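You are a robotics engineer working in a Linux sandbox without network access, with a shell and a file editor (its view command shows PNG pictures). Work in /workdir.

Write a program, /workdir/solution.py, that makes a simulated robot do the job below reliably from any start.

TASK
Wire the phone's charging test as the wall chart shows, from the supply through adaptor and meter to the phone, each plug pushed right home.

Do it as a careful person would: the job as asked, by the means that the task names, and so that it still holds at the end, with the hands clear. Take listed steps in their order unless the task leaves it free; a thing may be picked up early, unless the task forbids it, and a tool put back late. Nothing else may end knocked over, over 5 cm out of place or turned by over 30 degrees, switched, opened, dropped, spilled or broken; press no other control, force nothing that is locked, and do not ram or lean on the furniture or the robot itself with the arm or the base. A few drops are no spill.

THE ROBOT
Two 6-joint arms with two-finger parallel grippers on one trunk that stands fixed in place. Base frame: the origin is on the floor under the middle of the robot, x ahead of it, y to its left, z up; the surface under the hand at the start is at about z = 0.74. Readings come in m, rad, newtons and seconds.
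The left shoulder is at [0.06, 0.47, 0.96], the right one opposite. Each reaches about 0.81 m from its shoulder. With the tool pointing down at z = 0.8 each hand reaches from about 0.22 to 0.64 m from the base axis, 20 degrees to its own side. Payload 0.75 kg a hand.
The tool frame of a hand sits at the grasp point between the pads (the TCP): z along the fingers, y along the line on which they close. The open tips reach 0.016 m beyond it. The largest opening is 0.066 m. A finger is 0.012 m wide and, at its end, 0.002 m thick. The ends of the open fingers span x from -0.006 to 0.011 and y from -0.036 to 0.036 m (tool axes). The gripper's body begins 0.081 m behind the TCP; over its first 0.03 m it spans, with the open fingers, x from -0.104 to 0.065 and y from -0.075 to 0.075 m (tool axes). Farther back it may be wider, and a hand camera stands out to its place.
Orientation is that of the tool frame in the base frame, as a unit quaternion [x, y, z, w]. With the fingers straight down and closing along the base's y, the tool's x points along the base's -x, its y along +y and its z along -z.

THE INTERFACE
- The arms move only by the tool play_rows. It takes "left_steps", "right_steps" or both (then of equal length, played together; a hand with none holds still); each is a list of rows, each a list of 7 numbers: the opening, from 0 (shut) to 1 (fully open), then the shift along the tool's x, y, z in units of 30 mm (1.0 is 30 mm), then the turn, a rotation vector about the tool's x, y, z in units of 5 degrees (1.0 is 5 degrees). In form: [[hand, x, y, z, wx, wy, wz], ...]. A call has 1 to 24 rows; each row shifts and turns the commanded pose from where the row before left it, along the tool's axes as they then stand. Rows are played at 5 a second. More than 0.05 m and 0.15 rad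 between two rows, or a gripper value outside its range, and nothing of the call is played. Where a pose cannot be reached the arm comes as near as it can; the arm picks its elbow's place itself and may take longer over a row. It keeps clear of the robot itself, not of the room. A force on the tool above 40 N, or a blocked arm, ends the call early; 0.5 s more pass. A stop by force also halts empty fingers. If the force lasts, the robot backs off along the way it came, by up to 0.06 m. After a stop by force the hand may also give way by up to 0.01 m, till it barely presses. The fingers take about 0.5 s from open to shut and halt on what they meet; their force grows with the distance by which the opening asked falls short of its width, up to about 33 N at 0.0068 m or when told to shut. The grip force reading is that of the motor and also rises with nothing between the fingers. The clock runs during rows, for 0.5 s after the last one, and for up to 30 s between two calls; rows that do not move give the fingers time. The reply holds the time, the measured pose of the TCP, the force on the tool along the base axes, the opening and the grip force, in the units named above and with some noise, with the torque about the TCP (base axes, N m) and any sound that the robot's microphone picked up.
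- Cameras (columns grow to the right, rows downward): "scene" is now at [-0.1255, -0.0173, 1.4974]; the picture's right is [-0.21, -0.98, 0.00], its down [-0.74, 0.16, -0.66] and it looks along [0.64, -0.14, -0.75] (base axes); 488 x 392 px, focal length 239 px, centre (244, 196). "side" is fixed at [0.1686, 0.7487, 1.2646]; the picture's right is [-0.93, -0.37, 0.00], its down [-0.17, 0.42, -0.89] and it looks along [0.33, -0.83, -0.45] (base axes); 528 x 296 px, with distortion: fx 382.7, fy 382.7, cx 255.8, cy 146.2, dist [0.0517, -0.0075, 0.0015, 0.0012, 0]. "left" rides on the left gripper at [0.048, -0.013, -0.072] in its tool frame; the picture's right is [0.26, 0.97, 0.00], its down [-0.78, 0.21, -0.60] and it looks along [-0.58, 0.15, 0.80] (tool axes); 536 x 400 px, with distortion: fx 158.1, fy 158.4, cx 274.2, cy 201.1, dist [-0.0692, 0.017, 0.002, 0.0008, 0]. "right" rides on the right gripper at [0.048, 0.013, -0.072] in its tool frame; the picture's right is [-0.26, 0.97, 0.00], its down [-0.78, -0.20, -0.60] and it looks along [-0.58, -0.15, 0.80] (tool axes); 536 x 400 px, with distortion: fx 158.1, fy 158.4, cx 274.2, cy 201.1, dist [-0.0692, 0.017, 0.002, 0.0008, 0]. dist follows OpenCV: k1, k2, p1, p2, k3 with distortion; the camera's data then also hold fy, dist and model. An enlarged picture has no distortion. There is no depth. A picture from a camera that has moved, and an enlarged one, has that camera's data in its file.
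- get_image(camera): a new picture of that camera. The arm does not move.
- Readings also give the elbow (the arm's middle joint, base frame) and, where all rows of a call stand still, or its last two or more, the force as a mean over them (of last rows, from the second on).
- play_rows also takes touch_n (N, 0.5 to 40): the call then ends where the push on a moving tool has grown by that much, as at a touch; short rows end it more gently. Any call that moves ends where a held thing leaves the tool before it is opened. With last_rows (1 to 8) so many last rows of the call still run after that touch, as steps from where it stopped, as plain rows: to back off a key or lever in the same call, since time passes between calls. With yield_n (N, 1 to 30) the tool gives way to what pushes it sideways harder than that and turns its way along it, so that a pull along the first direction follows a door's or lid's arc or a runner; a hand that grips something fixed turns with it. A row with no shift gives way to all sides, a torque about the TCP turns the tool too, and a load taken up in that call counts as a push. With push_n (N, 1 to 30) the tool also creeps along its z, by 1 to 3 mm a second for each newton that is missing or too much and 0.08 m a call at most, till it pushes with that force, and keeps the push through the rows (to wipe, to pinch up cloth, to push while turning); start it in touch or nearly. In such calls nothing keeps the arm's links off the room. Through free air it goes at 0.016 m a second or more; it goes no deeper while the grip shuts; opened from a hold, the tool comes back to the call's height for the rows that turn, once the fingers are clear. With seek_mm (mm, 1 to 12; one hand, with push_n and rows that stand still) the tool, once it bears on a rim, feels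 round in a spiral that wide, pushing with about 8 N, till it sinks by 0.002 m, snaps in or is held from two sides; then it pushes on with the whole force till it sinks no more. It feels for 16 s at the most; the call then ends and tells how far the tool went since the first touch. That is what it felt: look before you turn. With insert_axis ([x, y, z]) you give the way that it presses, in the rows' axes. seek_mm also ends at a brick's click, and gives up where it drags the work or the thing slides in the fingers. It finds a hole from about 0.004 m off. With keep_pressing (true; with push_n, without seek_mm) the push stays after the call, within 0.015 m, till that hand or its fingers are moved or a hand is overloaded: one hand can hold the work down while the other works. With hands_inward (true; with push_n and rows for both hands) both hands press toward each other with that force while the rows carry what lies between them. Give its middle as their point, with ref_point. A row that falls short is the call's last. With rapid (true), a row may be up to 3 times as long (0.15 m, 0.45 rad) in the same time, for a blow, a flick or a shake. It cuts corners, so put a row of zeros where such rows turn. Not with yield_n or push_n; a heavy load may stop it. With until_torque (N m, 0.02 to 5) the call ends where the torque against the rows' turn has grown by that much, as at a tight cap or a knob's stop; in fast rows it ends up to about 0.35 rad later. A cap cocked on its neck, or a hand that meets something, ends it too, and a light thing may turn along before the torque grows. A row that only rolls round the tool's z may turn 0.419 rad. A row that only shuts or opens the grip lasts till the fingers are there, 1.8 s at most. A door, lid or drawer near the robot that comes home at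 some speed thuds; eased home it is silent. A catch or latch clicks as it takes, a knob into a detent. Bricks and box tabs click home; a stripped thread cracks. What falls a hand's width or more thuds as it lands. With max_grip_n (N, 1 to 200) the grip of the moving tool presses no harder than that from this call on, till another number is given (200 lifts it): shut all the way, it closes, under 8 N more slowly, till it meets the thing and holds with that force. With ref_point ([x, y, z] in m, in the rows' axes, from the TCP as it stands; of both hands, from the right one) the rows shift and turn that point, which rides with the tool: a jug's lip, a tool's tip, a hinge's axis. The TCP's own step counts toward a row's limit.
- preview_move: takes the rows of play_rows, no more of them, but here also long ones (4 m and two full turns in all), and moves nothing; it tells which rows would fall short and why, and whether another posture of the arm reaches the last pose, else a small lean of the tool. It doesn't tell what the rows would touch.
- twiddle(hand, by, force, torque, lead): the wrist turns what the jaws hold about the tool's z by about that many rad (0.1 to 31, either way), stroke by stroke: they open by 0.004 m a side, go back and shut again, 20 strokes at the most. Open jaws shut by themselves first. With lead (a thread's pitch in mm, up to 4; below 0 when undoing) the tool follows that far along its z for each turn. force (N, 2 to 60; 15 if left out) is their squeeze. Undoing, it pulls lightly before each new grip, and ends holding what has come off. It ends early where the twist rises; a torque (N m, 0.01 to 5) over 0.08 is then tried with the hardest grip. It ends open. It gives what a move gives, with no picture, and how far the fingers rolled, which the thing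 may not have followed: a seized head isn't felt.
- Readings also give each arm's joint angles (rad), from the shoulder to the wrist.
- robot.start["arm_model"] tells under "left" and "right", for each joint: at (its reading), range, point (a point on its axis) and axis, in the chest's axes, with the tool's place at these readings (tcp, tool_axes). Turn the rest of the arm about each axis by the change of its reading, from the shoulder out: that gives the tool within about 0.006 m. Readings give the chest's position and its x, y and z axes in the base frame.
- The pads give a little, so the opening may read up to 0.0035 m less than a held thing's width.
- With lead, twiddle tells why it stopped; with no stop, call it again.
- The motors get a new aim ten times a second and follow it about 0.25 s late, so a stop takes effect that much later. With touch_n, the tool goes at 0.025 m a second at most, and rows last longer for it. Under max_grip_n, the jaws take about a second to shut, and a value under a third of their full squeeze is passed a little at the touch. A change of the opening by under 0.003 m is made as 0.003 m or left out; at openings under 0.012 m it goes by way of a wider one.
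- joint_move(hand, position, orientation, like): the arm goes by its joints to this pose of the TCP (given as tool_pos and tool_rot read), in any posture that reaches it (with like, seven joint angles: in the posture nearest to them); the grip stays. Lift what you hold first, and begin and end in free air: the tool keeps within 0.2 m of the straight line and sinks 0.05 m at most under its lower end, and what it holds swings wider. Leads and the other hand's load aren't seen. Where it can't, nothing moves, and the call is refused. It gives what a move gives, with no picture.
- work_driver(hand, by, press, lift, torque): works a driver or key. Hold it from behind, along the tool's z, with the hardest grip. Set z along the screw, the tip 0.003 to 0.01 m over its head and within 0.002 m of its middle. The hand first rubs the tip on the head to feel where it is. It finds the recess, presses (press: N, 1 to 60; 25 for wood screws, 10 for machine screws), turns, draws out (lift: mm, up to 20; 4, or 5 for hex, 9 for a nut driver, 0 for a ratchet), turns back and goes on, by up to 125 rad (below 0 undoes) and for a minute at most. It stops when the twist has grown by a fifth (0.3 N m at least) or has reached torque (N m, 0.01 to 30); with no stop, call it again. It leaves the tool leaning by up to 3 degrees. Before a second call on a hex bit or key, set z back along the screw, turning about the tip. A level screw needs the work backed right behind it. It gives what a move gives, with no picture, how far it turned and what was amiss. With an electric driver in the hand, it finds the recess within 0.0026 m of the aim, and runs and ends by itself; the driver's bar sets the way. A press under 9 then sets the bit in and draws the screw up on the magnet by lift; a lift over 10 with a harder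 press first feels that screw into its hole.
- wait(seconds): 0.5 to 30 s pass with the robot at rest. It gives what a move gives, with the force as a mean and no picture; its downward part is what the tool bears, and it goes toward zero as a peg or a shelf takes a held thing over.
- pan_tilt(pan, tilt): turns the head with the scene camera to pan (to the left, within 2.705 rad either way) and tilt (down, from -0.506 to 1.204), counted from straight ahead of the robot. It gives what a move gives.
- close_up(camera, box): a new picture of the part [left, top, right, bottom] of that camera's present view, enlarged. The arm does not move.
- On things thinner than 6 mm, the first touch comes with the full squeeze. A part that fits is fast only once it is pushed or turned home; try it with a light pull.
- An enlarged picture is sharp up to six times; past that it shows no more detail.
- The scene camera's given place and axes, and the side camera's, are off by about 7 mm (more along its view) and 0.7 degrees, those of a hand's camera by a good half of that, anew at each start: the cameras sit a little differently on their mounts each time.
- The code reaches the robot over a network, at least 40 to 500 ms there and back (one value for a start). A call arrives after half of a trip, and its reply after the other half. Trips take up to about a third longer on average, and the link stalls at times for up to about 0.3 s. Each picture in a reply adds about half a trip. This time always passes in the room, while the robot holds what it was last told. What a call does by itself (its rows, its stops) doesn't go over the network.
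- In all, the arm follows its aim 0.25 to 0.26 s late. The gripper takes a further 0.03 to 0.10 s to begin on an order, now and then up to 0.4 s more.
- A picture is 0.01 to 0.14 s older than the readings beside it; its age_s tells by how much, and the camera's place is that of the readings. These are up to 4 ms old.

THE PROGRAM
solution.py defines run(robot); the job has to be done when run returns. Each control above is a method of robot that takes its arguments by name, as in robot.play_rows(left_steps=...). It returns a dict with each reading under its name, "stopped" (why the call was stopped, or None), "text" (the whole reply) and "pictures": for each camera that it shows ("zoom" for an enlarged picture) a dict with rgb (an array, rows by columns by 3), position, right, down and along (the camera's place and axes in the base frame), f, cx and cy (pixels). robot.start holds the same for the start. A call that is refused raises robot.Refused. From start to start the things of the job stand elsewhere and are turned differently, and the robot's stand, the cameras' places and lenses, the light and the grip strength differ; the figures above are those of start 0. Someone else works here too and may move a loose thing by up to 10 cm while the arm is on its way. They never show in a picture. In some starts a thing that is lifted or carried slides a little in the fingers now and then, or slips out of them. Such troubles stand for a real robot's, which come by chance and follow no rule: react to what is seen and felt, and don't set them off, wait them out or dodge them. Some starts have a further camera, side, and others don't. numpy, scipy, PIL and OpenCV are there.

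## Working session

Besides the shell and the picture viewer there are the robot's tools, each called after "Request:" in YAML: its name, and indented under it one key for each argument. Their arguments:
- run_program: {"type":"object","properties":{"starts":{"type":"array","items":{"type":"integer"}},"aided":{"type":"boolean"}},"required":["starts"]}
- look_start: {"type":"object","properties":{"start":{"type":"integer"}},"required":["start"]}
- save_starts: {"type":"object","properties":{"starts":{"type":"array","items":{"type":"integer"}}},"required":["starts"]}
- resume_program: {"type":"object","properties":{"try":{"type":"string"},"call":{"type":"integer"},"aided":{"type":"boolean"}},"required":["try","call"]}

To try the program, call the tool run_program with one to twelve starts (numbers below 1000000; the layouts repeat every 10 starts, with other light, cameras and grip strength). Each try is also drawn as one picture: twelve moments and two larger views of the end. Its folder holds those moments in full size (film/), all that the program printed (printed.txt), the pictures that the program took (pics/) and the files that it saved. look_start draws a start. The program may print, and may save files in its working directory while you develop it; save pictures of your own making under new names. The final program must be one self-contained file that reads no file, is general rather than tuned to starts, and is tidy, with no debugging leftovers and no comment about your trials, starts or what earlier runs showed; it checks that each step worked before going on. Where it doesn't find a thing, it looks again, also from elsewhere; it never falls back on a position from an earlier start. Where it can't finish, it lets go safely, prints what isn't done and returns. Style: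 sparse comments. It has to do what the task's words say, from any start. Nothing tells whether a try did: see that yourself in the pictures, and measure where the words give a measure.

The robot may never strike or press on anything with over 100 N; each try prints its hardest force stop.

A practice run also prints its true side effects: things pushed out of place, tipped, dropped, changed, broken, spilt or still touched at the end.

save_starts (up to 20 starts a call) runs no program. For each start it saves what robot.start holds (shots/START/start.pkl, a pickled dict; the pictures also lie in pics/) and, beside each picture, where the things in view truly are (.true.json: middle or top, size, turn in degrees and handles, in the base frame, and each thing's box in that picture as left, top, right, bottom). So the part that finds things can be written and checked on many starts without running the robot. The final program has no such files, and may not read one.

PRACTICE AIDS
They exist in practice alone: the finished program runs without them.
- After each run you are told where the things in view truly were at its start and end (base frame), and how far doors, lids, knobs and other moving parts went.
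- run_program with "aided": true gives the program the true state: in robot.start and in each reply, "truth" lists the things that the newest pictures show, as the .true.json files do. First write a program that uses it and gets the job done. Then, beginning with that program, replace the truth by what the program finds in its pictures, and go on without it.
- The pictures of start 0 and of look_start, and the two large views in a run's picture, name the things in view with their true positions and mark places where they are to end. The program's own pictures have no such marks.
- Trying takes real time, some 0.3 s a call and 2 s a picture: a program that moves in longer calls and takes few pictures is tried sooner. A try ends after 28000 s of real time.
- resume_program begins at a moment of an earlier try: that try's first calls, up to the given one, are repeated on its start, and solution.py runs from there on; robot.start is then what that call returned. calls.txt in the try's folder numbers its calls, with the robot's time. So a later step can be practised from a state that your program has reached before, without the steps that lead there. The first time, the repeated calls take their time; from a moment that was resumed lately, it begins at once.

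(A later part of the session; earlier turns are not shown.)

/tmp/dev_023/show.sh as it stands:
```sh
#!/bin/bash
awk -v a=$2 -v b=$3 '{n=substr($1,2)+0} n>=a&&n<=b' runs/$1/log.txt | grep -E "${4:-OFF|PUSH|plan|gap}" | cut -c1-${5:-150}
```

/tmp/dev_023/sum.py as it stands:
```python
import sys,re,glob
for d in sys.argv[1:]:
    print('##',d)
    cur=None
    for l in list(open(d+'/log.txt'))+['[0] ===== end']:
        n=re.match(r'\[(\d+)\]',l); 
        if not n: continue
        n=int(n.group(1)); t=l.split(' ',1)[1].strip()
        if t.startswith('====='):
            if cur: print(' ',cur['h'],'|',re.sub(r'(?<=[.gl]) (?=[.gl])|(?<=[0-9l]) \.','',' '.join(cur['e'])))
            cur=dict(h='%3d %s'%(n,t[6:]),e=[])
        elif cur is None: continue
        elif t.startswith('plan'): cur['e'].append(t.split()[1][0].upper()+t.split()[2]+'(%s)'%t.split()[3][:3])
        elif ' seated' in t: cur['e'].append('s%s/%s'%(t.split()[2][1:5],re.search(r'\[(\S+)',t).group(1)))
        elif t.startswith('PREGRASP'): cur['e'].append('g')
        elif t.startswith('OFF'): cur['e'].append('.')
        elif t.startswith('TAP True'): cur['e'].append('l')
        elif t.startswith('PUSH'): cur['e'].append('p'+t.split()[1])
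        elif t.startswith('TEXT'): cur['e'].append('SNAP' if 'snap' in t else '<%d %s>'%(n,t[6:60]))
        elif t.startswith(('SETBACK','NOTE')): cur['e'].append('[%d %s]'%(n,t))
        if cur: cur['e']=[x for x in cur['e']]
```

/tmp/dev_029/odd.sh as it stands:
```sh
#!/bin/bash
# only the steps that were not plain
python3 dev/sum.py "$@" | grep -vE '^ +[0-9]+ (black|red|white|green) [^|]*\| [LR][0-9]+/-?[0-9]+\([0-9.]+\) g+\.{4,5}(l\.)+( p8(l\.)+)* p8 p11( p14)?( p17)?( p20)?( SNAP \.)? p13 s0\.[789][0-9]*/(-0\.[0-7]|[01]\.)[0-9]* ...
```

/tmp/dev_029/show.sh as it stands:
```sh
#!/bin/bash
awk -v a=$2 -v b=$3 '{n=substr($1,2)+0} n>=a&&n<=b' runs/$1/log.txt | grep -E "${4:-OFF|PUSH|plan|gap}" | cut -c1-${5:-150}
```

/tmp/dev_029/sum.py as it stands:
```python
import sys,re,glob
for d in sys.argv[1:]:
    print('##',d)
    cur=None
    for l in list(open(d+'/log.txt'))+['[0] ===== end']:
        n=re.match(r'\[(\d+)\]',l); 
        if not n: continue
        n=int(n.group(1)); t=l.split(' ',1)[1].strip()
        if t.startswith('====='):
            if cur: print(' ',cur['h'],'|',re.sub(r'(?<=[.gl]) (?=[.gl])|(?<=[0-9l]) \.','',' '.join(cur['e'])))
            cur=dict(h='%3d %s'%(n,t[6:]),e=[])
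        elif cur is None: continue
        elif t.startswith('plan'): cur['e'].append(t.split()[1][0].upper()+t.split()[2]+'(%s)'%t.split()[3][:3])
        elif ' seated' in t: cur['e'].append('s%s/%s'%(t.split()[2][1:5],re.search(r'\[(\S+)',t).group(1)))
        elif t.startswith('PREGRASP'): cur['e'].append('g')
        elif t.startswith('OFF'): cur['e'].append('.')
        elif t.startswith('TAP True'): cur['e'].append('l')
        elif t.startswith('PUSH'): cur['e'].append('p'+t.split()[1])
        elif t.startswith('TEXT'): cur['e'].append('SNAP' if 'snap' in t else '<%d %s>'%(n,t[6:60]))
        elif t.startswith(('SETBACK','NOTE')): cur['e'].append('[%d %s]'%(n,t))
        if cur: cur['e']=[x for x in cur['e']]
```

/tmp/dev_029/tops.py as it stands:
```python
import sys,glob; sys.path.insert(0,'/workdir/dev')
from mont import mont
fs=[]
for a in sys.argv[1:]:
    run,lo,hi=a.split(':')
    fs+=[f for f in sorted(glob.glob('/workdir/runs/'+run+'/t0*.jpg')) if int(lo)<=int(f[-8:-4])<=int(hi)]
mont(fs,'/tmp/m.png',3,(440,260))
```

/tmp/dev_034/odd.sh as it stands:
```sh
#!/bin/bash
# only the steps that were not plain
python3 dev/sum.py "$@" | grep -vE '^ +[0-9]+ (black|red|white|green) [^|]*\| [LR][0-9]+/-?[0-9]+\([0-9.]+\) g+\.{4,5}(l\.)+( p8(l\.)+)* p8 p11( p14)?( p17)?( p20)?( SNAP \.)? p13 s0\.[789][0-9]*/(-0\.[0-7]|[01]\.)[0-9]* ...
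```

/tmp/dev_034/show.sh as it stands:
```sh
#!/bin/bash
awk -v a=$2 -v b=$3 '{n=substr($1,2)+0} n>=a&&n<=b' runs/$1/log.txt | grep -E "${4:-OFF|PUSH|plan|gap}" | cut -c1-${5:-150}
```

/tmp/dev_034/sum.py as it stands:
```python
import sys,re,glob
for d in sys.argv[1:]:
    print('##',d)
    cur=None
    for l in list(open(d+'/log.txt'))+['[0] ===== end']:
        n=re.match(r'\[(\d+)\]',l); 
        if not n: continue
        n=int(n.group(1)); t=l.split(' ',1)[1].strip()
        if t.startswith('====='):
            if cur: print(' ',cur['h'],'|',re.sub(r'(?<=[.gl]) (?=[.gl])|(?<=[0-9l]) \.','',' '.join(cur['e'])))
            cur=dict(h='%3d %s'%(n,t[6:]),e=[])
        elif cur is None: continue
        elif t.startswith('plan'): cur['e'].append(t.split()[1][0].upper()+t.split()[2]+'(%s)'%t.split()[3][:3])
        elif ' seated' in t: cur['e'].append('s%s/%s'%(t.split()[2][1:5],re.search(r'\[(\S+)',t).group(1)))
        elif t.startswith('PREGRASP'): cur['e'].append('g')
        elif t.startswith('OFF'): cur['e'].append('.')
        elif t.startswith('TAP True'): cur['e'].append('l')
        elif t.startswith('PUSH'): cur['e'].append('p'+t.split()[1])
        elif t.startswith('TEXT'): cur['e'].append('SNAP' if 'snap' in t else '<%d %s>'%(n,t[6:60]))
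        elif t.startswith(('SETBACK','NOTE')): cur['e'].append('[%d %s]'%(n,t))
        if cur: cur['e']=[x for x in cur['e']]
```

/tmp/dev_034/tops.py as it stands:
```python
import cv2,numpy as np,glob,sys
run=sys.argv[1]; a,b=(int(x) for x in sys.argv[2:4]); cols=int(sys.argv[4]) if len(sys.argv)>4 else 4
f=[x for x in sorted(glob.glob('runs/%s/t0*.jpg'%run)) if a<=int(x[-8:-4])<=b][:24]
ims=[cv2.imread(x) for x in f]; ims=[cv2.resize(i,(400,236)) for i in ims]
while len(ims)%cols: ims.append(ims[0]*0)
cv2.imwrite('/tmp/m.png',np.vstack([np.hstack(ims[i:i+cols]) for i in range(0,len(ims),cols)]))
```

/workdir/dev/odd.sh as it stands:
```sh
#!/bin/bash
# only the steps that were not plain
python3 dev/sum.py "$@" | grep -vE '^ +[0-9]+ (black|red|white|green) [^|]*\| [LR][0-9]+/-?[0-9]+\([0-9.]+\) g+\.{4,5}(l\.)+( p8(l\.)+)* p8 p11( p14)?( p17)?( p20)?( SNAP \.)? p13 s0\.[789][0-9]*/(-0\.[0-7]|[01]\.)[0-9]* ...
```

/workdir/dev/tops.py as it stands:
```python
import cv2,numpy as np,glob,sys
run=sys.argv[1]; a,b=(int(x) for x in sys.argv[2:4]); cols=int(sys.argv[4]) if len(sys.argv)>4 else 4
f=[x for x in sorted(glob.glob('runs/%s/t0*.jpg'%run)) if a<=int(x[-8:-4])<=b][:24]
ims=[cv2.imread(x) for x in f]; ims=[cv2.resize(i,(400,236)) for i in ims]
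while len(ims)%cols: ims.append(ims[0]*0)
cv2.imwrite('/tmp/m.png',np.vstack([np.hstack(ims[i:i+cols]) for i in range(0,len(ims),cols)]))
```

Request:
run_program:
  starts: [50,55,85,95,90,100,81,82,83,84,86,87]

```text
start 50: the program ran to its end; ended at 612 s after 382 calls; force stops 0; side effects: none; picture: runs/037_start50/film.png
truly, at the start (base frame, m): black lead middle [0.261, 0.118, 0.744]; black test plug middle [0.349, 0.214, 0.745], turned -56.0 degrees; black test plug middle [0.375, 0.131, 0.745], turned -60.0 degrees; red lead middle [0.298, 0.027, 0.744]; red test plug middle [0.423, 0.025, 0.745], turned -107.0 degrees; red test plug middle [0.391, -0.05, 0.745], turned -112.0 degrees; white lead middle [0.33, -0.081, 0.742]; white wide plug middle [0.448, -0.077, 0.744], turned -108.0 degrees; white narrow plug middle [0.423, -0.153, 0.744], turned -108.0 degrees; green lead middle [0.263, -0.268, 0.742]; green wide plug middle [0.367, -0.212, 0.744], turned -82.0 degrees; green narrow plug middle [0.378, -0.292, 0.744], turned -82.0 degrees; purple lens cloth middle [0.493, 0.44, 0.754], its own corners [[0.519, 0.474, 0.741], [0.48, 0.554, 0.741], [0.355, 0.45, 0.757], [0.472, 0.389, 0.741]], 44% lying open
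truly, at the end (base frame, m): black lead middle [0.361, 0.162, 0.762]; black test plug middle [0.469, 0.243, 0.782], turned -90.0 degrees; black test plug middle [0.469, 0.08, 0.782], turned -90.0 degrees; red lead middle [0.361, 0.115, 0.762]; red test plug middle [0.469, 0.193, 0.782], turned -90.0 degrees; red test plug middle [0.469, 0.033, 0.782], turned -90.0 degrees; white lead middle [0.36, -0.077, 0.762]; white wide plug middle [0.468, -0.023, 0.782], turned -90.0 degrees; white narrow plug middle [0.467, -0.137, 0.782], turned -90.0 degrees; green lead middle [0.361, -0.262, 0.761]; green wide plug middle [0.468, -0.197, 0.782], turned -90.0 degrees; green narrow plug middle [0.467, -0.332, 0.782], turned -90.0 degrees
red test plug into supply +: the white cord is in the way
All eight plugs are home.

start 55: the program ran to its end; ended at 686 s after 389 calls; force stops 0; side effects: none; picture: runs/037_start55/film.png
truly, at the start (base frame, m): black lead middle [0.254, 0.143, 0.743]; black test plug middle [0.375, 0.16, 0.745], turned -101.0 degrees; black test plug middle [0.359, 0.081, 0.745], turned -101.0 degrees; red lead middle [0.343, 0.041, 0.744]; red test plug middle [0.459, 0.067, 0.745], turned -94.0 degrees; red test plug middle [0.453, -0.013, 0.745], turned -94.0 degrees; white lead middle [0.338, -0.167, 0.743]; white wide plug middle [0.414, -0.075, 0.744], turned -60.0 degrees; white narrow plug middle [0.451, -0.145, 0.744], turned -60.0 degrees; green lead middle [0.386, -0.232, 0.743]; green wide plug middle [0.505, -0.232, 0.744], turned -110.0 degrees; green narrow plug middle [0.477, -0.307, 0.744], turned -110.0 degrees
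truly, at the end (base frame, m): black lead middle [0.411, 0.213, 0.761]; black test plug middle [0.519, 0.292, 0.782], turned -90.0 degrees; black test plug middle [0.519, 0.13, 0.782], turned -90.0 degrees; red lead middle [0.411, 0.167, 0.763]; red test plug middle [0.519, 0.242, 0.782], turned -90.0 degrees; red test plug middle [0.519, 0.083, 0.782], turned -90.0 degrees; white lead middle [0.415, -0.053, 0.761]; white wide plug middle [0.518, 0.028, 0.782], turned -90.0 degrees; white narrow plug middle [0.517, -0.087, 0.782], turned -90.0 degrees; green lead middle [0.419, -0.185, 0.762]; green wide plug middle [0.518, -0.148, 0.782], turned -90.0 degrees; green narrow plug middle [0.517, -0.282, 0.782], turned -90.0 degrees; pink polishing cloth middle [0.34, 0.556, 0.758], its own corners [[0.343, 0.475, 0.741], [0.279, 0.569, 0.741], [0.308, 0.667, 0.752], [0.385, 0.503, 0.741]], 38% lying open
All eight plugs are home.

start 85: the program ran to its end; ended at 642 s after 363 calls; force stops 0; side effects: none; picture: runs/037_start85/film.png
truly, at the start (base frame, m): black lead middle [0.254, 0.143, 0.743]; black test plug middle [0.375, 0.16, 0.745], turned -101.0 degrees; black test plug middle [0.359, 0.081, 0.745], turned -101.0 degrees; red lead middle [0.343, 0.041, 0.744]; red test plug middle [0.459, 0.067, 0.745], turned -94.0 degrees; red test plug middle [0.453, -0.013, 0.745], turned -94.0 degrees; white lead middle [0.338, -0.167, 0.743]; white wide plug middle [0.414, -0.075, 0.744], turned -60.0 degrees; white narrow plug middle [0.451, -0.145, 0.744], turned -60.0 degrees; green lead middle [0.386, -0.232, 0.743]; green wide plug middle [0.505, -0.232, 0.744], turned -110.0 degrees; green narrow plug middle [0.477,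 -0.307, 0.744], turned -110.0 degrees
truly, at the end (base frame, m): black lead middle [0.411, 0.213, 0.761]; black test plug middle [0.519, 0.293, 0.782], turned -90.0 degrees; black test plug middle [0.519, 0.13, 0.782], turned -90.0 degrees; red lead middle [0.411, 0.167, 0.763]; red test plug middle [0.519, 0.242, 0.782], turned -90.0 degrees; red test plug middle [0.519, 0.082, 0.782], turned -90.0 degrees; white lead middle [0.415, -0.054, 0.761]; white wide plug middle [0.518, 0.028, 0.782], turned -90.0 degrees; white narrow plug middle [0.517, -0.088, 0.782], turned -90.0 degrees; green lead middle [0.419, -0.186, 0.763]; green wide plug middle [0.518, -0.148, 0.782], turned -90.0 degrees; green narrow plug middle [0.517, -0.282, 0.782], turned -90.0 degrees
All eight plugs are home.

start 95: the program ran to its end; ended at 703 s after 372 calls; force stops 1, the hardest at 40 N; side effects: none; picture: runs/037_start95/film.png
truly, at the start (base frame, m): black lead middle [0.254, 0.143, 0.743]; black test plug middle [0.375, 0.16, 0.745], turned -101.0 degrees; black test plug middle [0.359, 0.081, 0.745], turned -101.0 degrees; red lead middle [0.343, 0.041, 0.744]; red test plug middle [0.459, 0.067, 0.745], turned -94.0 degrees; red test plug middle [0.453, -0.013, 0.745], turned -94.0 degrees; white lead middle [0.338, -0.167, 0.743]; white wide plug middle [0.414, -0.075, 0.744], turned -60.0 degrees; white narrow plug middle [0.451, -0.145, 0.744], turned -60.0 degrees; green lead middle [0.386, -0.232, 0.743]; green wide plug middle [0.505, -0.232, 0.744], turned -110.0 degrees; green narrow plug middle [0.477, -0.307, 0.744], turned -110.0 degrees
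truly, at the end (base frame, m): black lead middle [0.411, 0.213, 0.761]; black test plug middle [0.519, 0.292, 0.782], turned -90.0 degrees; black test plug middle [0.519, 0.13, 0.782], turned -90.0 degrees; red lead middle [0.411, 0.167, 0.763]; red test plug middle [0.519, 0.242, 0.782], turned -90.0 degrees; red test plug middle [0.519, 0.083, 0.782], turned -90.0 degrees; white lead middle [0.414, -0.052, 0.761]; white wide plug middle [0.518, 0.027, 0.782], turned -90.0 degrees; white narrow plug middle [0.517, -0.088, 0.782], turned -90.0 degrees; green lead middle [0.42, -0.183, 0.763]; green wide plug middle [0.518, -0.147, 0.782], turned -90.0 degrees; green narrow plug middle [0.517, -0.282, 0.782], turned -90.0 degrees
black test plug into adaptor -: the red cord is in the way
All eight plugs are home.

start 90: the program ran to its end; ended at 768 s after 434 calls; force stops 0; side effects: none; picture: runs/037_start90/film.png
truly, at the start (base frame, m): black lead middle [0.261, 0.118, 0.744]; black test plug middle [0.349, 0.213, 0.745], turned -56.0 degrees; black test plug middle [0.375, 0.131, 0.745], turned -60.0 degrees; red lead middle [0.298, 0.026, 0.744]; red test plug middle [0.423, 0.025, 0.745], turned -107.0 degrees; red test plug middle [0.391, -0.05, 0.745], turned -112.0 degrees; white lead middle [0.33, -0.081, 0.742]; white wide plug middle [0.448, -0.078, 0.744], turned -108.0 degrees; white narrow plug middle [0.423, -0.153, 0.744], turned -108.0 degrees; green lead middle [0.263, -0.268, 0.742]; green wide plug middle [0.367, -0.212, 0.744], turned -82.0 degrees; green narrow plug middle [0.378, -0.292, 0.744], turned -82.0 degrees
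truly, at the end (base frame, m): black lead middle [0.361, 0.163, 0.762]; black test plug middle [0.469, 0.242, 0.782], turned -90.0 degrees; black test plug middle [0.469, 0.079, 0.782], turned -90.0 degrees; red lead middle [0.361, 0.113, 0.761]; red test plug middle [0.469, 0.192, 0.782], turned -90.0 degrees; red test plug middle [0.469, 0.032, 0.782], turned -90.0 degrees; white lead middle [0.36, -0.077, 0.761]; white wide plug middle [0.468, -0.023, 0.782], turned -90.0 degrees; white narrow plug middle [0.467, -0.138, 0.782], turned -90.0 degrees; green lead middle [0.361, -0.262, 0.761]; green wide plug middle [0.468, -0.198, 0.782], turned -90.0 degrees; green narrow plug middle [0.467, -0.332, 0.782], turned -90.0 degrees
red test plug into adaptor +: the white cord is in the way
red test plug into adaptor +: the white cord is in the way
All eight plugs are home.

start 100: the program ran to its end; ended at 759 s after 426 calls; force stops 0; side effects: none; picture: runs/037_start100/film.png
truly, at the start (base frame, m): black lead middle [0.261, 0.118, 0.744]; black test plug middle [0.349, 0.213, 0.745], turned -56.0 degrees; black test plug middle [0.375, 0.131, 0.745], turned -60.0 degrees; red lead middle [0.298, 0.026, 0.744]; red test plug middle [0.423, 0.025, 0.745], turned -107.0 degrees; red test plug middle [0.391, -0.05, 0.745], turned -112.0 degrees; white lead middle [0.33, -0.081, 0.742]; white wide plug middle [0.448, -0.078, 0.744], turned -108.0 degrees; white narrow plug middle [0.423, -0.153, 0.744], turned -108.0 degrees; green lead middle [0.263, -0.268, 0.742]; green wide plug middle [0.367, -0.212, 0.744], turned -82.0 degrees; green narrow plug middle [0.378, -0.292, 0.744], turned -82.0 degrees
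truly, at the end (base frame, m): black lead middle [0.361, 0.163, 0.762]; black test plug middle [0.469, 0.242, 0.782], turned -90.0 degrees; black test plug middle [0.469, 0.08, 0.782], turned -90.0 degrees; red lead middle [0.361, 0.112, 0.762]; red test plug middle [0.469, 0.192, 0.782], turned -90.0 degrees; red test plug middle [0.469, 0.032, 0.782], turned -90.0 degrees; white lead middle [0.36, -0.077, 0.761]; white wide plug middle [0.468, -0.022, 0.782], turned -90.0 degrees; white narrow plug middle [0.467, -0.138, 0.782], turned -90.0 degrees; green lead middle [0.361, -0.262, 0.761]; green wide plug middle [0.468, -0.197, 0.782], turned -90.0 degrees; green narrow plug middle [0.467, -0.332, 0.782], turned -90.0 degrees
red test plug into adaptor +: the white cord is in the way
white wide plug into adaptor OUT: the plug has slipped out
All eight plugs are home.

start 81: the program ran to its end; ended at 829 s after 475 calls; force stops 0; side effects: none; picture: runs/037_start81/film.png
truly, at the start (base frame, m): black lead middle [0.273, 0.124, 0.743]; black test plug middle [0.392, 0.148, 0.745], turned -98.0 degrees; black test plug middle [0.381, 0.069, 0.745], turned -98.0 degrees; red lead middle [0.361, -0.029, 0.743]; red test plug middle [0.464, 0.036, 0.745], turned -76.0 degrees; red test plug middle [0.483, -0.041, 0.745], turned -76.0 degrees; white lead middle [0.325, -0.245, 0.742]; white wide plug middle [0.424, -0.179, 0.744], turned -76.0 degrees; white narrow plug middle [0.443, -0.257, 0.744], turned -76.0 degrees; green lead middle [0.322, -0.383, 0.742]; green wide plug middle [0.43, -0.335, 0.744], turned -85.0 degrees; green narrow plug middle [0.436, -0.414, 0.744], turned -85.0 degrees; purple lens cloth middle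 [0.543, 0.39, 0.754], its own corners [[0.569, 0.424, 0.741], [0.53, 0.504, 0.741], [0.405, 0.4, 0.757], [0.523, 0.339, 0.741]], 44% lying open
truly, at the end (base frame, m): black lead middle [0.411, 0.11, 0.761]; black test plug middle [0.519, 0.192, 0.782], turned -90.0 degrees; black test plug middle [0.519, 0.03, 0.782], turned -90.0 degrees; red lead middle [0.45, 0.023, 0.771]; red test plug middle [0.517, -0.017, 0.782], turned -90.0 degrees; red test plug middle [0.518, 0.142, 0.782], turned -90.0 degrees; white lead middle [0.41, -0.128, 0.762]; white wide plug middle [0.517, -0.073, 0.782], turned -90.0 degrees; white narrow plug middle [0.517, -0.188, 0.782], turned -90.0 degrees; green lead middle [0.411, -0.312, 0.761]; green wide plug middle [0.518, -0.248, 0.782], turned -90.0 degrees; green narrow plug middle [0.517, -0.382, 0.782], turned -90.0 degrees
red test plug into supply +: the black cord is in the way
red test plug into adaptor +: the black cord is in the way
red test plug into adaptor +: the black cord is in the way
All eight plugs are home.

start 82: the program ran to its end; ended at 782 s after 444 calls; force stops 0; side effects: none; picture: runs/037_start82/film.png
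truly, at the start (base frame, m): black lead middle [0.316, 0.26, 0.743]; black test plug middle [0.417, 0.329, 0.745], turned -74.0 degrees; black test plug middle [0.437, 0.252, 0.745], turned -77.0 degrees; red lead middle [0.319, 0.166, 0.744]; red test plug middle [0.441, 0.178, 0.745], turned -102.0 degrees; red test plug middle [0.42, 0.1, 0.745], turned -108.0 degrees; white lead middle [0.371, 0.063, 0.742]; white wide plug middle [0.489, 0.074, 0.744], turned -103.0 degrees; white narrow plug middle [0.468, -0.003, 0.744], turned -104.0 degrees; green lead middle [0.38, -0.149, 0.742]; green wide plug middle [0.486, -0.097, 0.744], turned -84.0 degrees; green narrow plug middle [0.494, -0.177, 0.744], turned -84.0 degrees
truly, at the end (base frame, m): black lead middle [0.411, 0.313, 0.761]; black test plug middle [0.519, 0.393, 0.782], turned -90.0 degrees; black test plug middle [0.519, 0.23, 0.782], turned -90.0 degrees; red lead middle [0.41, 0.264, 0.762]; red test plug middle [0.519, 0.343, 0.782], turned -90.0 degrees; red test plug middle [0.519, 0.183, 0.782], turned -90.0 degrees; white lead middle [0.41, 0.073, 0.761]; white wide plug middle [0.517, 0.128, 0.782], turned -90.0 degrees; white narrow plug middle [0.517, 0.013, 0.782], turned -90.0 degrees; green lead middle [0.411, -0.112, 0.761]; green wide plug middle [0.517, -0.048, 0.782], turned -90.0 degrees; green narrow plug middle [0.517, -0.182, 0.782], turned -90.0 degrees; pink polishing cloth middle [0.339, 0.656, 0.758], its own corners [[0.343, 0.576, 0.741], [0.279, 0.67, 0.741], [0.308, 0.767, 0.752], [0.385, 0.603, 0.741]], 38% lying open
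red test plug into adaptor +: the white cord is in the way
green narrow plug into phone IN: the plug does not go in
All eight plugs are home.

start 83: the program ran to its end; ended at 797 s after 483 calls; force stops 0; side effects: none; picture: runs/037_start83/film.png
truly, at the start (base frame, m): black lead middle [0.251, 0.127, 0.743]; black test plug middle [0.329, 0.22, 0.745], turned -59.0 degrees; black test plug middle [0.37, 0.152, 0.745], turned -59.0 degrees; red lead middle [0.341, 0.048, 0.744]; red test plug middle [0.443, 0.117, 0.745], turned -75.0 degrees; red test plug middle [0.463, 0.039, 0.745], turned -75.0 degrees; white lead middle [0.27, -0.028, 0.743]; white wide plug middle [0.388, -0.023, 0.745], turned -107.0 degrees; white narrow plug middle [0.364, -0.099, 0.744], turned -108.0 degrees; green lead middle [0.365, -0.314, 0.742]; green wide plug middle [0.473, -0.266, 0.744], turned -86.0 degrees; green narrow plug middle [0.479, -0.346, 0.744], turned -86.0 degrees
truly, at the end (base frame, m): black lead middle [0.433, 0.217, 0.762]; black test plug middle [0.519, 0.13, 0.782], turned -90.0 degrees; black test plug middle [0.519, 0.293, 0.782], turned -90.0 degrees; red lead middle [0.411, 0.163, 0.761]; red test plug middle [0.519, 0.243, 0.782], turned -90.0 degrees; red test plug middle [0.519, 0.083, 0.782], turned -90.0 degrees; white lead middle [0.41, -0.025, 0.761]; white wide plug middle [0.518, 0.028, 0.782], turned -90.0 degrees; white narrow plug middle [0.517, -0.087, 0.782], turned -90.0 degrees; green lead middle [0.411, -0.213, 0.761]; green wide plug middle [0.518, -0.148, 0.782], turned -90.0 degrees; green narrow plug middle [0.517, -0.282, 0.782], turned -90.0 degrees
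white wide plug into adaptor OUT: the red cord is in the way
white wide plug into adaptor OUT: the black cord is in the way
white wide plug into adaptor OUT: the black cord is in the way
All eight plugs are home.

start 84: the program ran to its end; ended at 1045 s after 589 calls; force stops 0; side effects: none; picture: runs/037_start84/film.png
truly, at the start (base frame, m): black lead middle [0.281, 0.27, 0.743]; black test plug middle [0.402, 0.276, 0.745], turned -106.0 degrees; black test plug middle [0.38, 0.199, 0.746], turned -106.0 degrees; red lead middle [0.382, 0.18, 0.743]; red test plug middle [0.494, 0.244, 0.745], turned -110.0 degrees; red test plug middle [0.466, 0.169, 0.745], turned -110.0 degrees; white lead middle [0.327, -0.005, 0.742]; white wide plug middle [0.44, -0.041, 0.744], turned -127.0 degrees; white narrow plug middle [0.391, -0.104, 0.744], turned -127.0 degrees; green lead middle [0.326, -0.286, 0.742]; green wide plug middle [0.441, -0.256, 0.744], turned -95.0 degrees; green narrow plug middle [0.433, -0.335, 0.744], turned -95.0 degrees
truly, at the end (base frame, m): black lead middle [0.451, 0.171, 0.77]; black test plug middle [0.518, 0.293, 0.782], turned -89.0 degrees; black test plug middle [0.519, 0.13, 0.782], turned -90.0 degrees; red lead middle [0.452, 0.135, 0.776]; red test plug middle [0.519, 0.083, 0.782], turned 90.0 degrees; red test plug middle [0.519, 0.243, 0.782], turned -90.0 degrees; white lead middle [0.41, -0.027, 0.761]; white wide plug middle [0.518, 0.028, 0.782], turned -90.0 degrees; white narrow plug middle [0.517, -0.087, 0.782], turned -90.0 degrees; green lead middle [0.411, -0.213, 0.761]; green wide plug middle [0.518, -0.147, 0.782], turned -90.0 degrees; green narrow plug middle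 [0.517, -0.282, 0.782], turned -90.0 degrees
black test plug into adaptor -: the red cord is in the way
black test plug into adaptor -: the red cord is in the way
red test plug into adaptor +: the black cord is in the way
red test plug into adaptor +: the black cord is in the way
red test plug into adaptor +: the plug does not lie well in the fingers
red test plug into adaptor +: the black cord is in the way
All eight plugs are home.

start 86: the program ran to its end; ended at 582 s after 344 calls; force stops 0; side effects: none; picture: runs/037_start86/film.png
truly, at the start (base frame, m): black lead middle [0.28, 0.224, 0.743]; black test plug middle [0.354, 0.321, 0.745], turned -56.0 degrees; black test plug middle [0.399, 0.254, 0.745], turned -56.0 degrees; red lead middle [0.292, 0.093, 0.743]; red test plug middle [0.363, 0.191, 0.745], turned -54.0 degrees; red test plug middle [0.41, 0.126, 0.745], turned -58.0 degrees; white lead middle [0.296, -0.015, 0.742]; white wide plug middle [0.377, 0.062, 0.744], turned -63.0 degrees; white narrow plug middle [0.415, 0.005, 0.744], turned -67.0 degrees; green lead middle [0.255, -0.158, 0.742]; green wide plug middle [0.372, -0.182, 0.744], turned -122.0 degrees; green narrow plug middle [0.329, -0.25, 0.744], turned -122.0 degrees; purple lens cloth middle [0.493, 0.54, 0.754], its own corners [[0.519, 0.574, 0.741], [0.48, 0.654, 0.741], [0.355, 0.55, 0.757], [0.472, 0.489, 0.741]], 44% lying open; pink polishing cloth middle [0.289, 0.606, 0.758], its own corners [[0.293, 0.526, 0.741], [0.229, 0.62, 0.741], [0.258, 0.717, 0.752], [0.335, 0.553, 0.741]], 38% lying open
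truly, at the end (base frame, m): black lead middle [0.361, 0.262, 0.761]; black test plug middle [0.469, 0.343, 0.782], turned -90.0 degrees; black test plug middle [0.469, 0.18, 0.782], turned -90.0 degrees; red lead middle [0.36, 0.214, 0.762]; red test plug middle [0.469, 0.293, 0.782], turned -90.0 degrees; red test plug middle [0.469, 0.133, 0.782], turned -90.0 degrees; white lead middle [0.36, 0.024, 0.761]; white wide plug middle [0.467, 0.078, 0.782], turned -90.0 degrees; white narrow plug middle [0.467, -0.037, 0.782], turned -90.0 degrees; green lead middle [0.361, -0.163, 0.761]; green wide plug middle [0.468, -0.097, 0.782], turned -90.0 degrees; green narrow plug middle [0.467, -0.232, 0.782], turned -90.0 degrees
All eight plugs are home.

start 87: the program ran to its end; ended at 587 s after 345 calls; force stops 0; side effects: none; picture: runs/037_start87/film.png
truly, at the start (base frame, m): black lead middle [0.257, 0.297, 0.743]; black test plug middle [0.358, 0.365, 0.745], turned -75.0 degrees; black test plug middle [0.378, 0.288, 0.745], turned -75.0 degrees; red lead middle [0.361, 0.116, 0.743]; red test plug middle [0.467, 0.176, 0.745], turned -79.0 degrees; red test plug middle [0.482, 0.098, 0.745], turned -79.0 degrees; white lead middle [0.281, 0.061, 0.743]; white wide plug middle [0.392, 0.103, 0.745], turned -89.0 degrees; white narrow plug middle [0.393, 0.023, 0.744], turned -89.0 degrees; green lead middle [0.353, -0.055, 0.742]; green wide plug middle [0.472, -0.061, 0.744], turned -113.0 degrees; green narrow plug middle [0.44, -0.134, 0.744], turned -113.0 degrees
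truly, at the end (base frame, m): black lead middle [0.411, 0.313, 0.761]; black test plug middle [0.519, 0.392, 0.782], turned -90.0 degrees; black test plug middle [0.519, 0.23, 0.782], turned -90.0 degrees; red lead middle [0.411, 0.262, 0.762]; red test plug middle [0.519, 0.342, 0.782], turned -90.0 degrees; red test plug middle [0.519, 0.182, 0.782], turned -90.0 degrees; white lead middle [0.41, 0.073, 0.762]; white wide plug middle [0.518, 0.128, 0.782], turned -90.0 degrees; white narrow plug middle [0.517, 0.013, 0.782], turned -90.0 degrees; green lead middle [0.411, -0.113, 0.761]; green wide plug middle [0.518, -0.048, 0.782], turned -90.0 degrees; green narrow plug middle [0.517, -0.183, 0.782], turned -90.0 degrees
All eight plugs are home.
```

```bash
cd /workdir; dev/odd.sh runs/037*
```

```text
## runs/037_start100
  146 red test adaptor + | L40/0(1.6) g [159 SETBACK the white cord is in the way] s0.40/1.15
  160 red test adaptor + | Rshift-white-cord(1) g s0.41/-6.7
  227 white wide adaptor OUT | R40/0(0.6) g....l. p8 p11 p14 p17 <259 stopped in row 3 (right hand): the held thingleft the> [264 SETBACK the plug has slipped out] s0.90/-3.42
  265 white wide adaptor OUT | R35/0(0.5) gg. p8 p11 SNAP . p13 s0.92/-0.039
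## runs/037_start50
   96 red test supply + | L40/0(1.8) g [109 SETBACK the white cord is in the way] s0.39/-6.8
  153 red test adaptor + | Rshift-white-cord(0.9) g s0.34/-6.8
## runs/037_start55
   16 black test supply - | L45/0(0.3) g....l. p8 p11 p14 p17 p13 SNAP s0.92/0.255
   56 black test adaptor - | L45/0(0.8) g....l. p8 p11 p14 p17 SNAP . p13 s0.87/-1.29
   97 black test adaptor - | L35/0(0.1) gg. p8 p11 p14 p17 p13 s0.88/0.047
  210 white wide adaptor OUT | Rshift-white-wide(1.6) g s0.44/-6.1
## runs/037_start81
   95 red test supply + | L40/-15(1.6) g [108 SETBACK the black cord is in the way] s0.43/-9.8
  149 red test adaptor + | Lshift-red-cord(0.8) gg Lshift-red-cord(1.1) g s0.49/3.23
  185 red test adaptor + | L50/0(3.4) ggg [202 SETBACK the black cord is in the way] s0.54/3.38
  203 red test adaptor + | Lshift-red-cord(1.3) g s0.49/3.28
  226 red test adaptor + | L50/0(3.3) g [237 SETBACK the black cord is in the way] s0.54/3.41
  238 red test adaptor + | Lshift-red-cord(2) g s0.55/-1.45
  261 red test adaptor + | L50/15(2.5) g....l. p8 p11 p14 p17 s0.96/-0.82
  433 green narrow phone IN | R45/0(0.3) gg....l. p8 SNAP . p13 s0.84/0.769
  467 check | s0.87/0.571 s0.89/0.112 s0.88/-0.319 s0.96/-0.80 s0.94/0.150 s0.87/0.140 s0.86/-0.164 s0.87/0.682
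## runs/037_start82
  135 red test adaptor + | L40/0(1.2) gg [150 SETBACK the white cord is in the way] s0.36/-9.2
  151 red test adaptor + | Lshift-white-cord(1.1) g s0.37/-8.8
  332 green narrow phone IN | R40/0(0.1) g....l.l.l.l.l.l.l.l.l. p8l.l.l. p8 p11 [397 SETBACK the plug does not go in] s0.41/-6.8
## runs/037_start83
  177 white wide adaptor OUT | L40/15(2.0) gg [192 SETBACK the red cord is in the way] s0.53/-6.0
  193 white wide adaptor OUT | Lshift-white-cord(0.6) g Lshift-white-cord(0.8) g Lshift-white-cord(1.2) g s0.48/-5.2
  237 white wide adaptor OUT | L45/0(2.2) g [250 SETBACK the black cord is in the way] s0.54/-6.0
  251 white wide adaptor OUT | Lshift-white-cord(0.3) g s0.53/-5.5
  275 white wide adaptor OUT | L35/0(2.0) gg [290 SETBACK the black cord is in the way] s0.52/-5.7
  291 white wide adaptor OUT | Lshift-white-cord(0.6) g s0.52/-5.8
## runs/037_start84
   65 black test adaptor - | L40/0(0.4) g [78 SETBACK the red cord is in the way] s0.39/-0.230
   79 black test adaptor - | Lshift-red-cord(0.6) g s0.35/-9.0
  102 black test adaptor - | L45/0(0.5) gg [117 SETBACK the red cord is in the way] s0.38/-0.263
  118 black test adaptor - | Lshift-red-cord(0.8) g s0.43/-8.9
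  221 red test adaptor + | Lshift-red-cord(0.3) gg s0.35/-9.1
  244 red test adaptor + | L40/-30(2.3) gggg [263 SETBACK the black cord is in the way] s0.35/-8.7
  264 red test adaptor + | L45/-30(4.2) gg [279 SETBACK the black cord is in the way] s0.35/-8.7
  280 red test adaptor + | L40/-30(6.1) gg [306 SETBACK the plug does not lie well in the fingers] s0.34/-8.9
  307 red test adaptor + | L35/0(0.3) gg [322 SETBACK the black cord is in the way] s0.37/-0.608
  323 red test adaptor + | Lshift-red-cord(0.3) g s0.33/-8.7
  346 red test adaptor + | L40/0(0.3) g....l. p8 p11 p14 p17 SNAP . p13 s0.68/-1.45
  386 red test adaptor + | L35/0(0.3) gg. p8 p11 p14 p17 p13 s0.68/-1.73
  581 check | s0.80/-0.042 s0.94/0.051 s0.89/0.250 s0.69/-1.70 s0.94/0.411 s0.85/0.174 s0.92/-0.301 s0.85/0.648
## runs/037_start85
   60 black test adaptor - | L45/0(0.8) ggg....l. p8 p11 p14 SNAP . p13 s0.87/-1.08
  181 white wide adaptor OUT | Rshift-white-wide(1.5) g s0.38/-6.7
## runs/037_start86
## runs/037_start87
## runs/037_start90
  136 red test adaptor + | L40/0(1.6) gg [151 SETBACK the white cord is in the way] s0.44/0.92
  152 red test adaptor + | Rshift-white-cord(0.9) gg s0.45/0.298
  178 red test adaptor + | L45/15(2.0) gg [193 SETBACK the white cord is in the way] s0.44/-7.0
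  194 red test adaptor + | Rshift-white-cord(0.8) g s0.51/-6.6
## runs/037_start95
   58 black test adaptor - | L45/0(0.8) g [71 SETBACK the red cord is in the way] s0.38/-8.8
   72 black test adaptor - | Lshift-red-cord(0.6) g s0.34/-8.6
  214 white wide adaptor OUT | R50/0(2.2) g....l. p8 p11 p14 SNAP . p13 <246 stopped in row 3 (right hand): the force on the tool p> s0.94/0.628
```

```bash
cd /workdir; dev/show.sh 037_start81 280 300 'OFF|PUSH|TEXT|seated|UNC' 170; echo; dev/show.sh 037_start100 250 265 'OFF|PUSH|TEXT|seated|UNC' 220; echo;  dev/show.sh 037_start95 236 250 'OFF|PUSH|TEXT|seated|UNC' 220; echo; dev/show.sh 037_start82 345 397 'OFF|PUSH|TEXT|seated|UNC|TAP' 170; python3 dev/tops.py 037_start81 90 300
```

```text
[281] OFF [-19.6 1.4 0.7] [-0.03 -1.85 0.11] [-2.70 2.20 1.70]
[283] OFF [-3.8 3.3 -0.0] [0.337 0.174 0.269] [-8.6 13.3 4.1]
[285] OFF [-3.9 -1.2 -0.1] [0.256 0.239 -0.013] [-6.3 10.5 2.7]
[287] OFF [2.97 0.59 0.45] [-0.012 -0.017 -0.272] [-4.3 -0.2 0.9]
[287] PUSH 8
[289] OFF [6.4 0.2 0.2] [0.515 0.315 -0.229] [-15.3 15.5 1.8]
[289] PUSH 11
[291] OFF [10.7 0.4 0.1] [0.50 0.82 -0.52] [-15.9 12.6 1.6]
[291] PUSH 14
[293] OFF [12.1 0.2 0.1] [0.282 0.386 -0.035] [-24.0 19.9 5.3]
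[293] PUSH 17
[295] OFF [13.7 -0.2 0.2] [0.673 0.031 -0.308] [-29.3 21.1 4.5]

[250] OFF [-3.8 1.9 -0.7] [0.309 0.255 0.049] [-6.5 -11.1 3.3]
[252] OFF [0.12 -1.81 -0.47] [-0.440 0.108 -0.211] [-11.4 -7.7 3.1]
[252] PUSH 8
[254] OFF [2.05 -0.41 0.40] [-0.226 -0.522 0.031] [-10.2 -4.4 1.6]
[254] PUSH 11
[256] OFF [2.17 -0.26 0.33] [-0.778 -0.301 0.550] [-13.8 -6.4 -0.6]
[256] PUSH 14
[258] OFF [3.9 -0.1 0.4] [-0.7 3.5 0.4] [-18.9 -10.7 1.4]
[258] PUSH 17
[259] TEXT (stopped in row 3 (right hand): the held thing left the tool; the commanded pose is now the measured one)
[265] #138 seated (0.906 134) 0.989 [-3.42 -0.23 0.03] (0.752 224)

[237] OFF [-4.6 -0.2 -0.3] [-0.081 0.078 -0.315] [-8.8 -15.4 3.7]
[239] OFF [0.99 0.73 0.96] [0.08 -3.25 0.29] [-6.5 -3.5 2.0]
[239] PUSH 8
[241] OFF [1.71 0.43 0.87] [-0.584 -0.542 0.304] [-19.8 -20.4 5.3]
[241] PUSH 11
[243] OFF [3.8 0.3 0.7] [-0.81 0.04 -0.32] [-24.0 -20.6 5.2]
[243] PUSH 14
[244] TEXT (heard: snap)
[245] OFF [8.3 -0.1 0.6] [-0.80 -0.24 -0.06] [-24.3 -16.0 5.7]
[245] PUSH 13
[246] TEXT (stopped in row 3 (right hand): the force on the tool passed its limit at 40 N (the readings are from after the stop); the commanded pose is now the measured one)

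[348] OFF [-40.1 1.3 77.2] [-0.45 -0.25 -0.90] [-0.4 -0.5 -6.2]
[351] OFF [-17.3 1.7 -4.5] [0.303 -0.444 0.547] [-6.7 -5.3 3.1]
[352] TAP False [0.200 0.200]
[353] OFF [-3.9 -0.9 1.1] [-0.328 0.179 -0.254] [-6.5 -6.0 4.3]
[354] TAP False [0.200 0.200]
[355] OFF [-4.5 1.3 0.2] [-0.036 -0.112 0.464] [-5.8 -4.6 2.2]
[356] TAP True [0.200 0.200]
[357] OFF [0.06 1.53 1.94] [0.4 -3.9 -0.5] [-13.0 -3.1 7.6]
[358] TAP True [0.200 0.200]
[359] OFF [-0.25 0.34 -2.32] [0.046 0.521 0.351] [-14.9 -7.7 3.9]
[360] TAP True [0.200 0.200]
[361] OFF [0.69 1.13 1.74] [0.18 -2.35 0.26] [-13.5 -5.2 5.1]
[362] TAP True [0.200 0.200]
[363] OFF [-0.06 -2.02 -0.92] [-0.25 1.59 -0.06] [-15.7 -5.4 6.3]
[364] TAP True [0.200 0.200]
[365] OFF [0.75 1.19 1.65] [0.33 -1.90 -0.14] [-12.8 -3.1 5.8]
[366] TAP True [0.200 0.200]
[367] OFF [-0.00 -0.32 -2.24] [-0.12 2.17 0.43] [-15.8 -7.3 2.2]
[368] TAP True [0.200 0.200]
[369] OFF [-0.17 2.61 -1.05] [0.395 -0.287 -0.342] [-12.1 -2.6 4.9]
[370] TAP True [0.200 0.200]
[371] OFF [0.56 1.27 1.72] [0.25 -1.97 0.19] [-12.0 -3.3 3.6]
[372] TAP True [0.200 0.200]
[373] OFF [-0.03 -1.57 -0.99] [-0.24 2.23 0.13] [-14.5 -7.5 2.8]
[373] PUSH 8
[375] OFF [0.08 -0.57 -1.58] [-0.640 0.539 -0.501] [-18.1 -5.0 6.2]
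[377] TAP True [0.200 0.200]
[378] OFF [0.44 1.33 1.84] [-0.06 -2.41 -0.18] [-11.1 -3.6 1.6]
[379] TAP True [0.200 0.200]
[380] OFF [-0.04 -2.50 -0.98] [-0.08 2.46 -0.03] [-12.5 -6.3 3.4]
[381] TAP True [0.200 0.200]
[382] OFF [0.54 1.31 0.40] [-0.052 0.055 0.236] [-16.8 -9.9 3.9]
[382] PUSH 8
[384] OFF [0.67 1.32 0.46] [-0.302 -0.166 0.530] [-23.2 -11.1 9.5]
[384] PUSH 11
[386] OFF [0.93 1.20 0.33] [-0.39 -0.94 0.30] [-23.4 -9.6 6.8]
```

View /tmp/m.png

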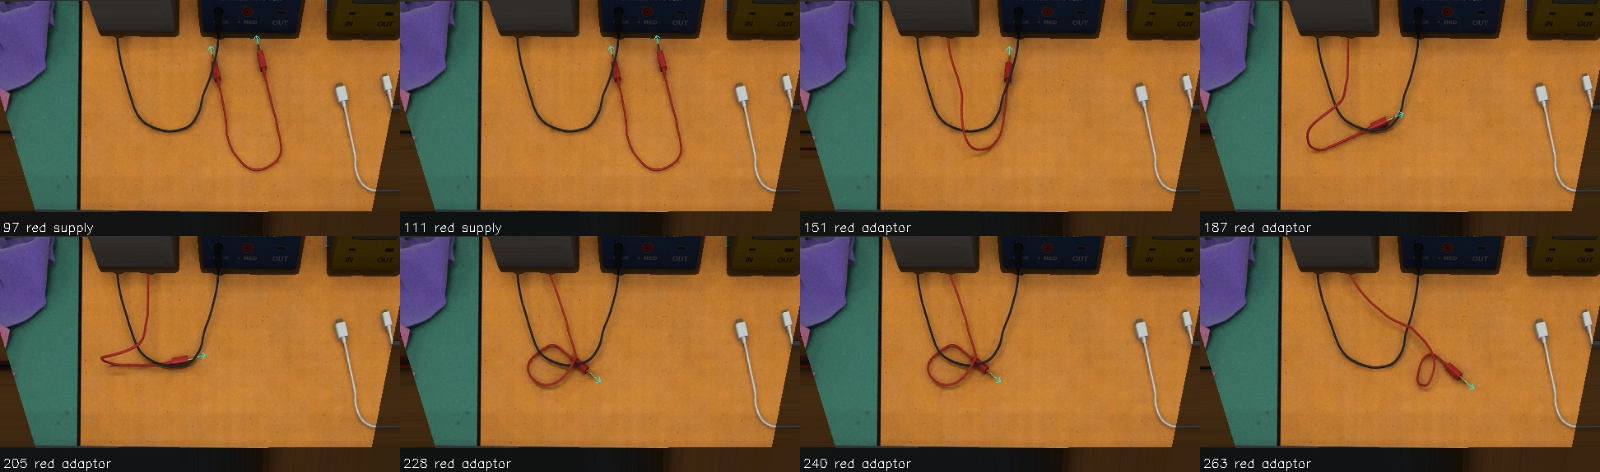

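```bash
cd /workdir; dev/show.sh 037_start81 149 262 'plan|SETBACK|gap|beside|settle|TEXT' 250; python3 dev/tops.py 037_start84 60 350; cp /tmp/m.png /tmp/m1.png; python3 dev/tops.py 037_start83 130 320; python3 -c "
import cv2,numpy as np
a,b=cv2.imread('/tmp/m1.png'),cv2.imread('/tmp/m.png'); cv2.imwrite('/tmp/m.png',np.vstack([a,b]))"
```

```text
[151] beside black 53.4
[151] plan left shift-red-cord 0.85 [1.00 -0.00 0.00] 0 [0.85 0.98 1.01 -0.01 1.21 -2.30] [0.78 0.66 1.67 -0.01 0.87 -2.33] [0.442 0.057 0.742] 0 [0.394 0.161 0.742] 2.14
[164] plan left shift-red-cord 1.15 [1.00 -0.00 0.00] 0 [0.91 0.85 1.28 -0.00 1.07 -2.45] [0.88 0.55 1.90 -0.01 0.76 -2.44] [0.391 0.061 0.742] -12 [0.328 0.163 0.742] -9.86
[172] settle 1.97 [-1.3 2.1 9.9]
[174] gap 1.7 [-1.9 3.9 0.0]
[177] settle -1.97 [-0.80 0.30 3.00]
[178] settle -0.0953 [-4.7 5.6 3.0]
[179] settle 0.216 [-4.4 6.9 4.3]
[187] beside black 77
[187] plan left 50/0 3.45 [0.73 0.61 2.14 -0.71 -0.48 0.37] [0.99 1.10 0.86 2.21 -0.91 -1.69]
[202] SETBACK the black cord is in the way
[205] plan left shift-red-cord 1.35 [-0.94 0.00 0.34] 0 [0.72 0.58 1.86 0.44 0.54 -1.11] [1.04 0.93 1.14 -0.34 0.94 1.10] [0.373 0.124 0.742] -84 [0.411 -0.002 0.742] -6.15
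[212] settle 2.16 [-0.3 0.5 8.5]
[214] gap 3.1 [0.400 0.600 0.800]
[218] settle -0.574 [8.2 3.0 4.6]
[219] settle -0.201 [10.9 5.8 5.1]
[220] settle 1.39 [4.0 18.3 6.4]
[228] beside black 79.5
[228] plan left 50/0 3.32 [0.54 0.88 1.50 0.93 1.18 -2.24] [0.99 1.10 0.86 -0.93 0.90 1.45]
[237] SETBACK the black cord is in the way
[240] plan left shift-red-cord 2 [0.94 -0.00 -0.34] 0 [0.65 0.74 1.55 0.20 1.19 -2.60] [1.04 0.90 1.19 -0.05 0.76 0.15] [0.376 0.189 0.742] 0 [0.367 -0.031 0.742] 128
[247] settle 0.524 [2.4 -2.9 8.1]
[248] settle 2.98 [-1.1 0.0 12.8]
[250] gap 2.2 [-5.0 3.3 -0.1]
[254] settle -2.82 [-2.5 6.0 3.9]
[255] settle 2.99 [-6.0 11.7 4.0]
```

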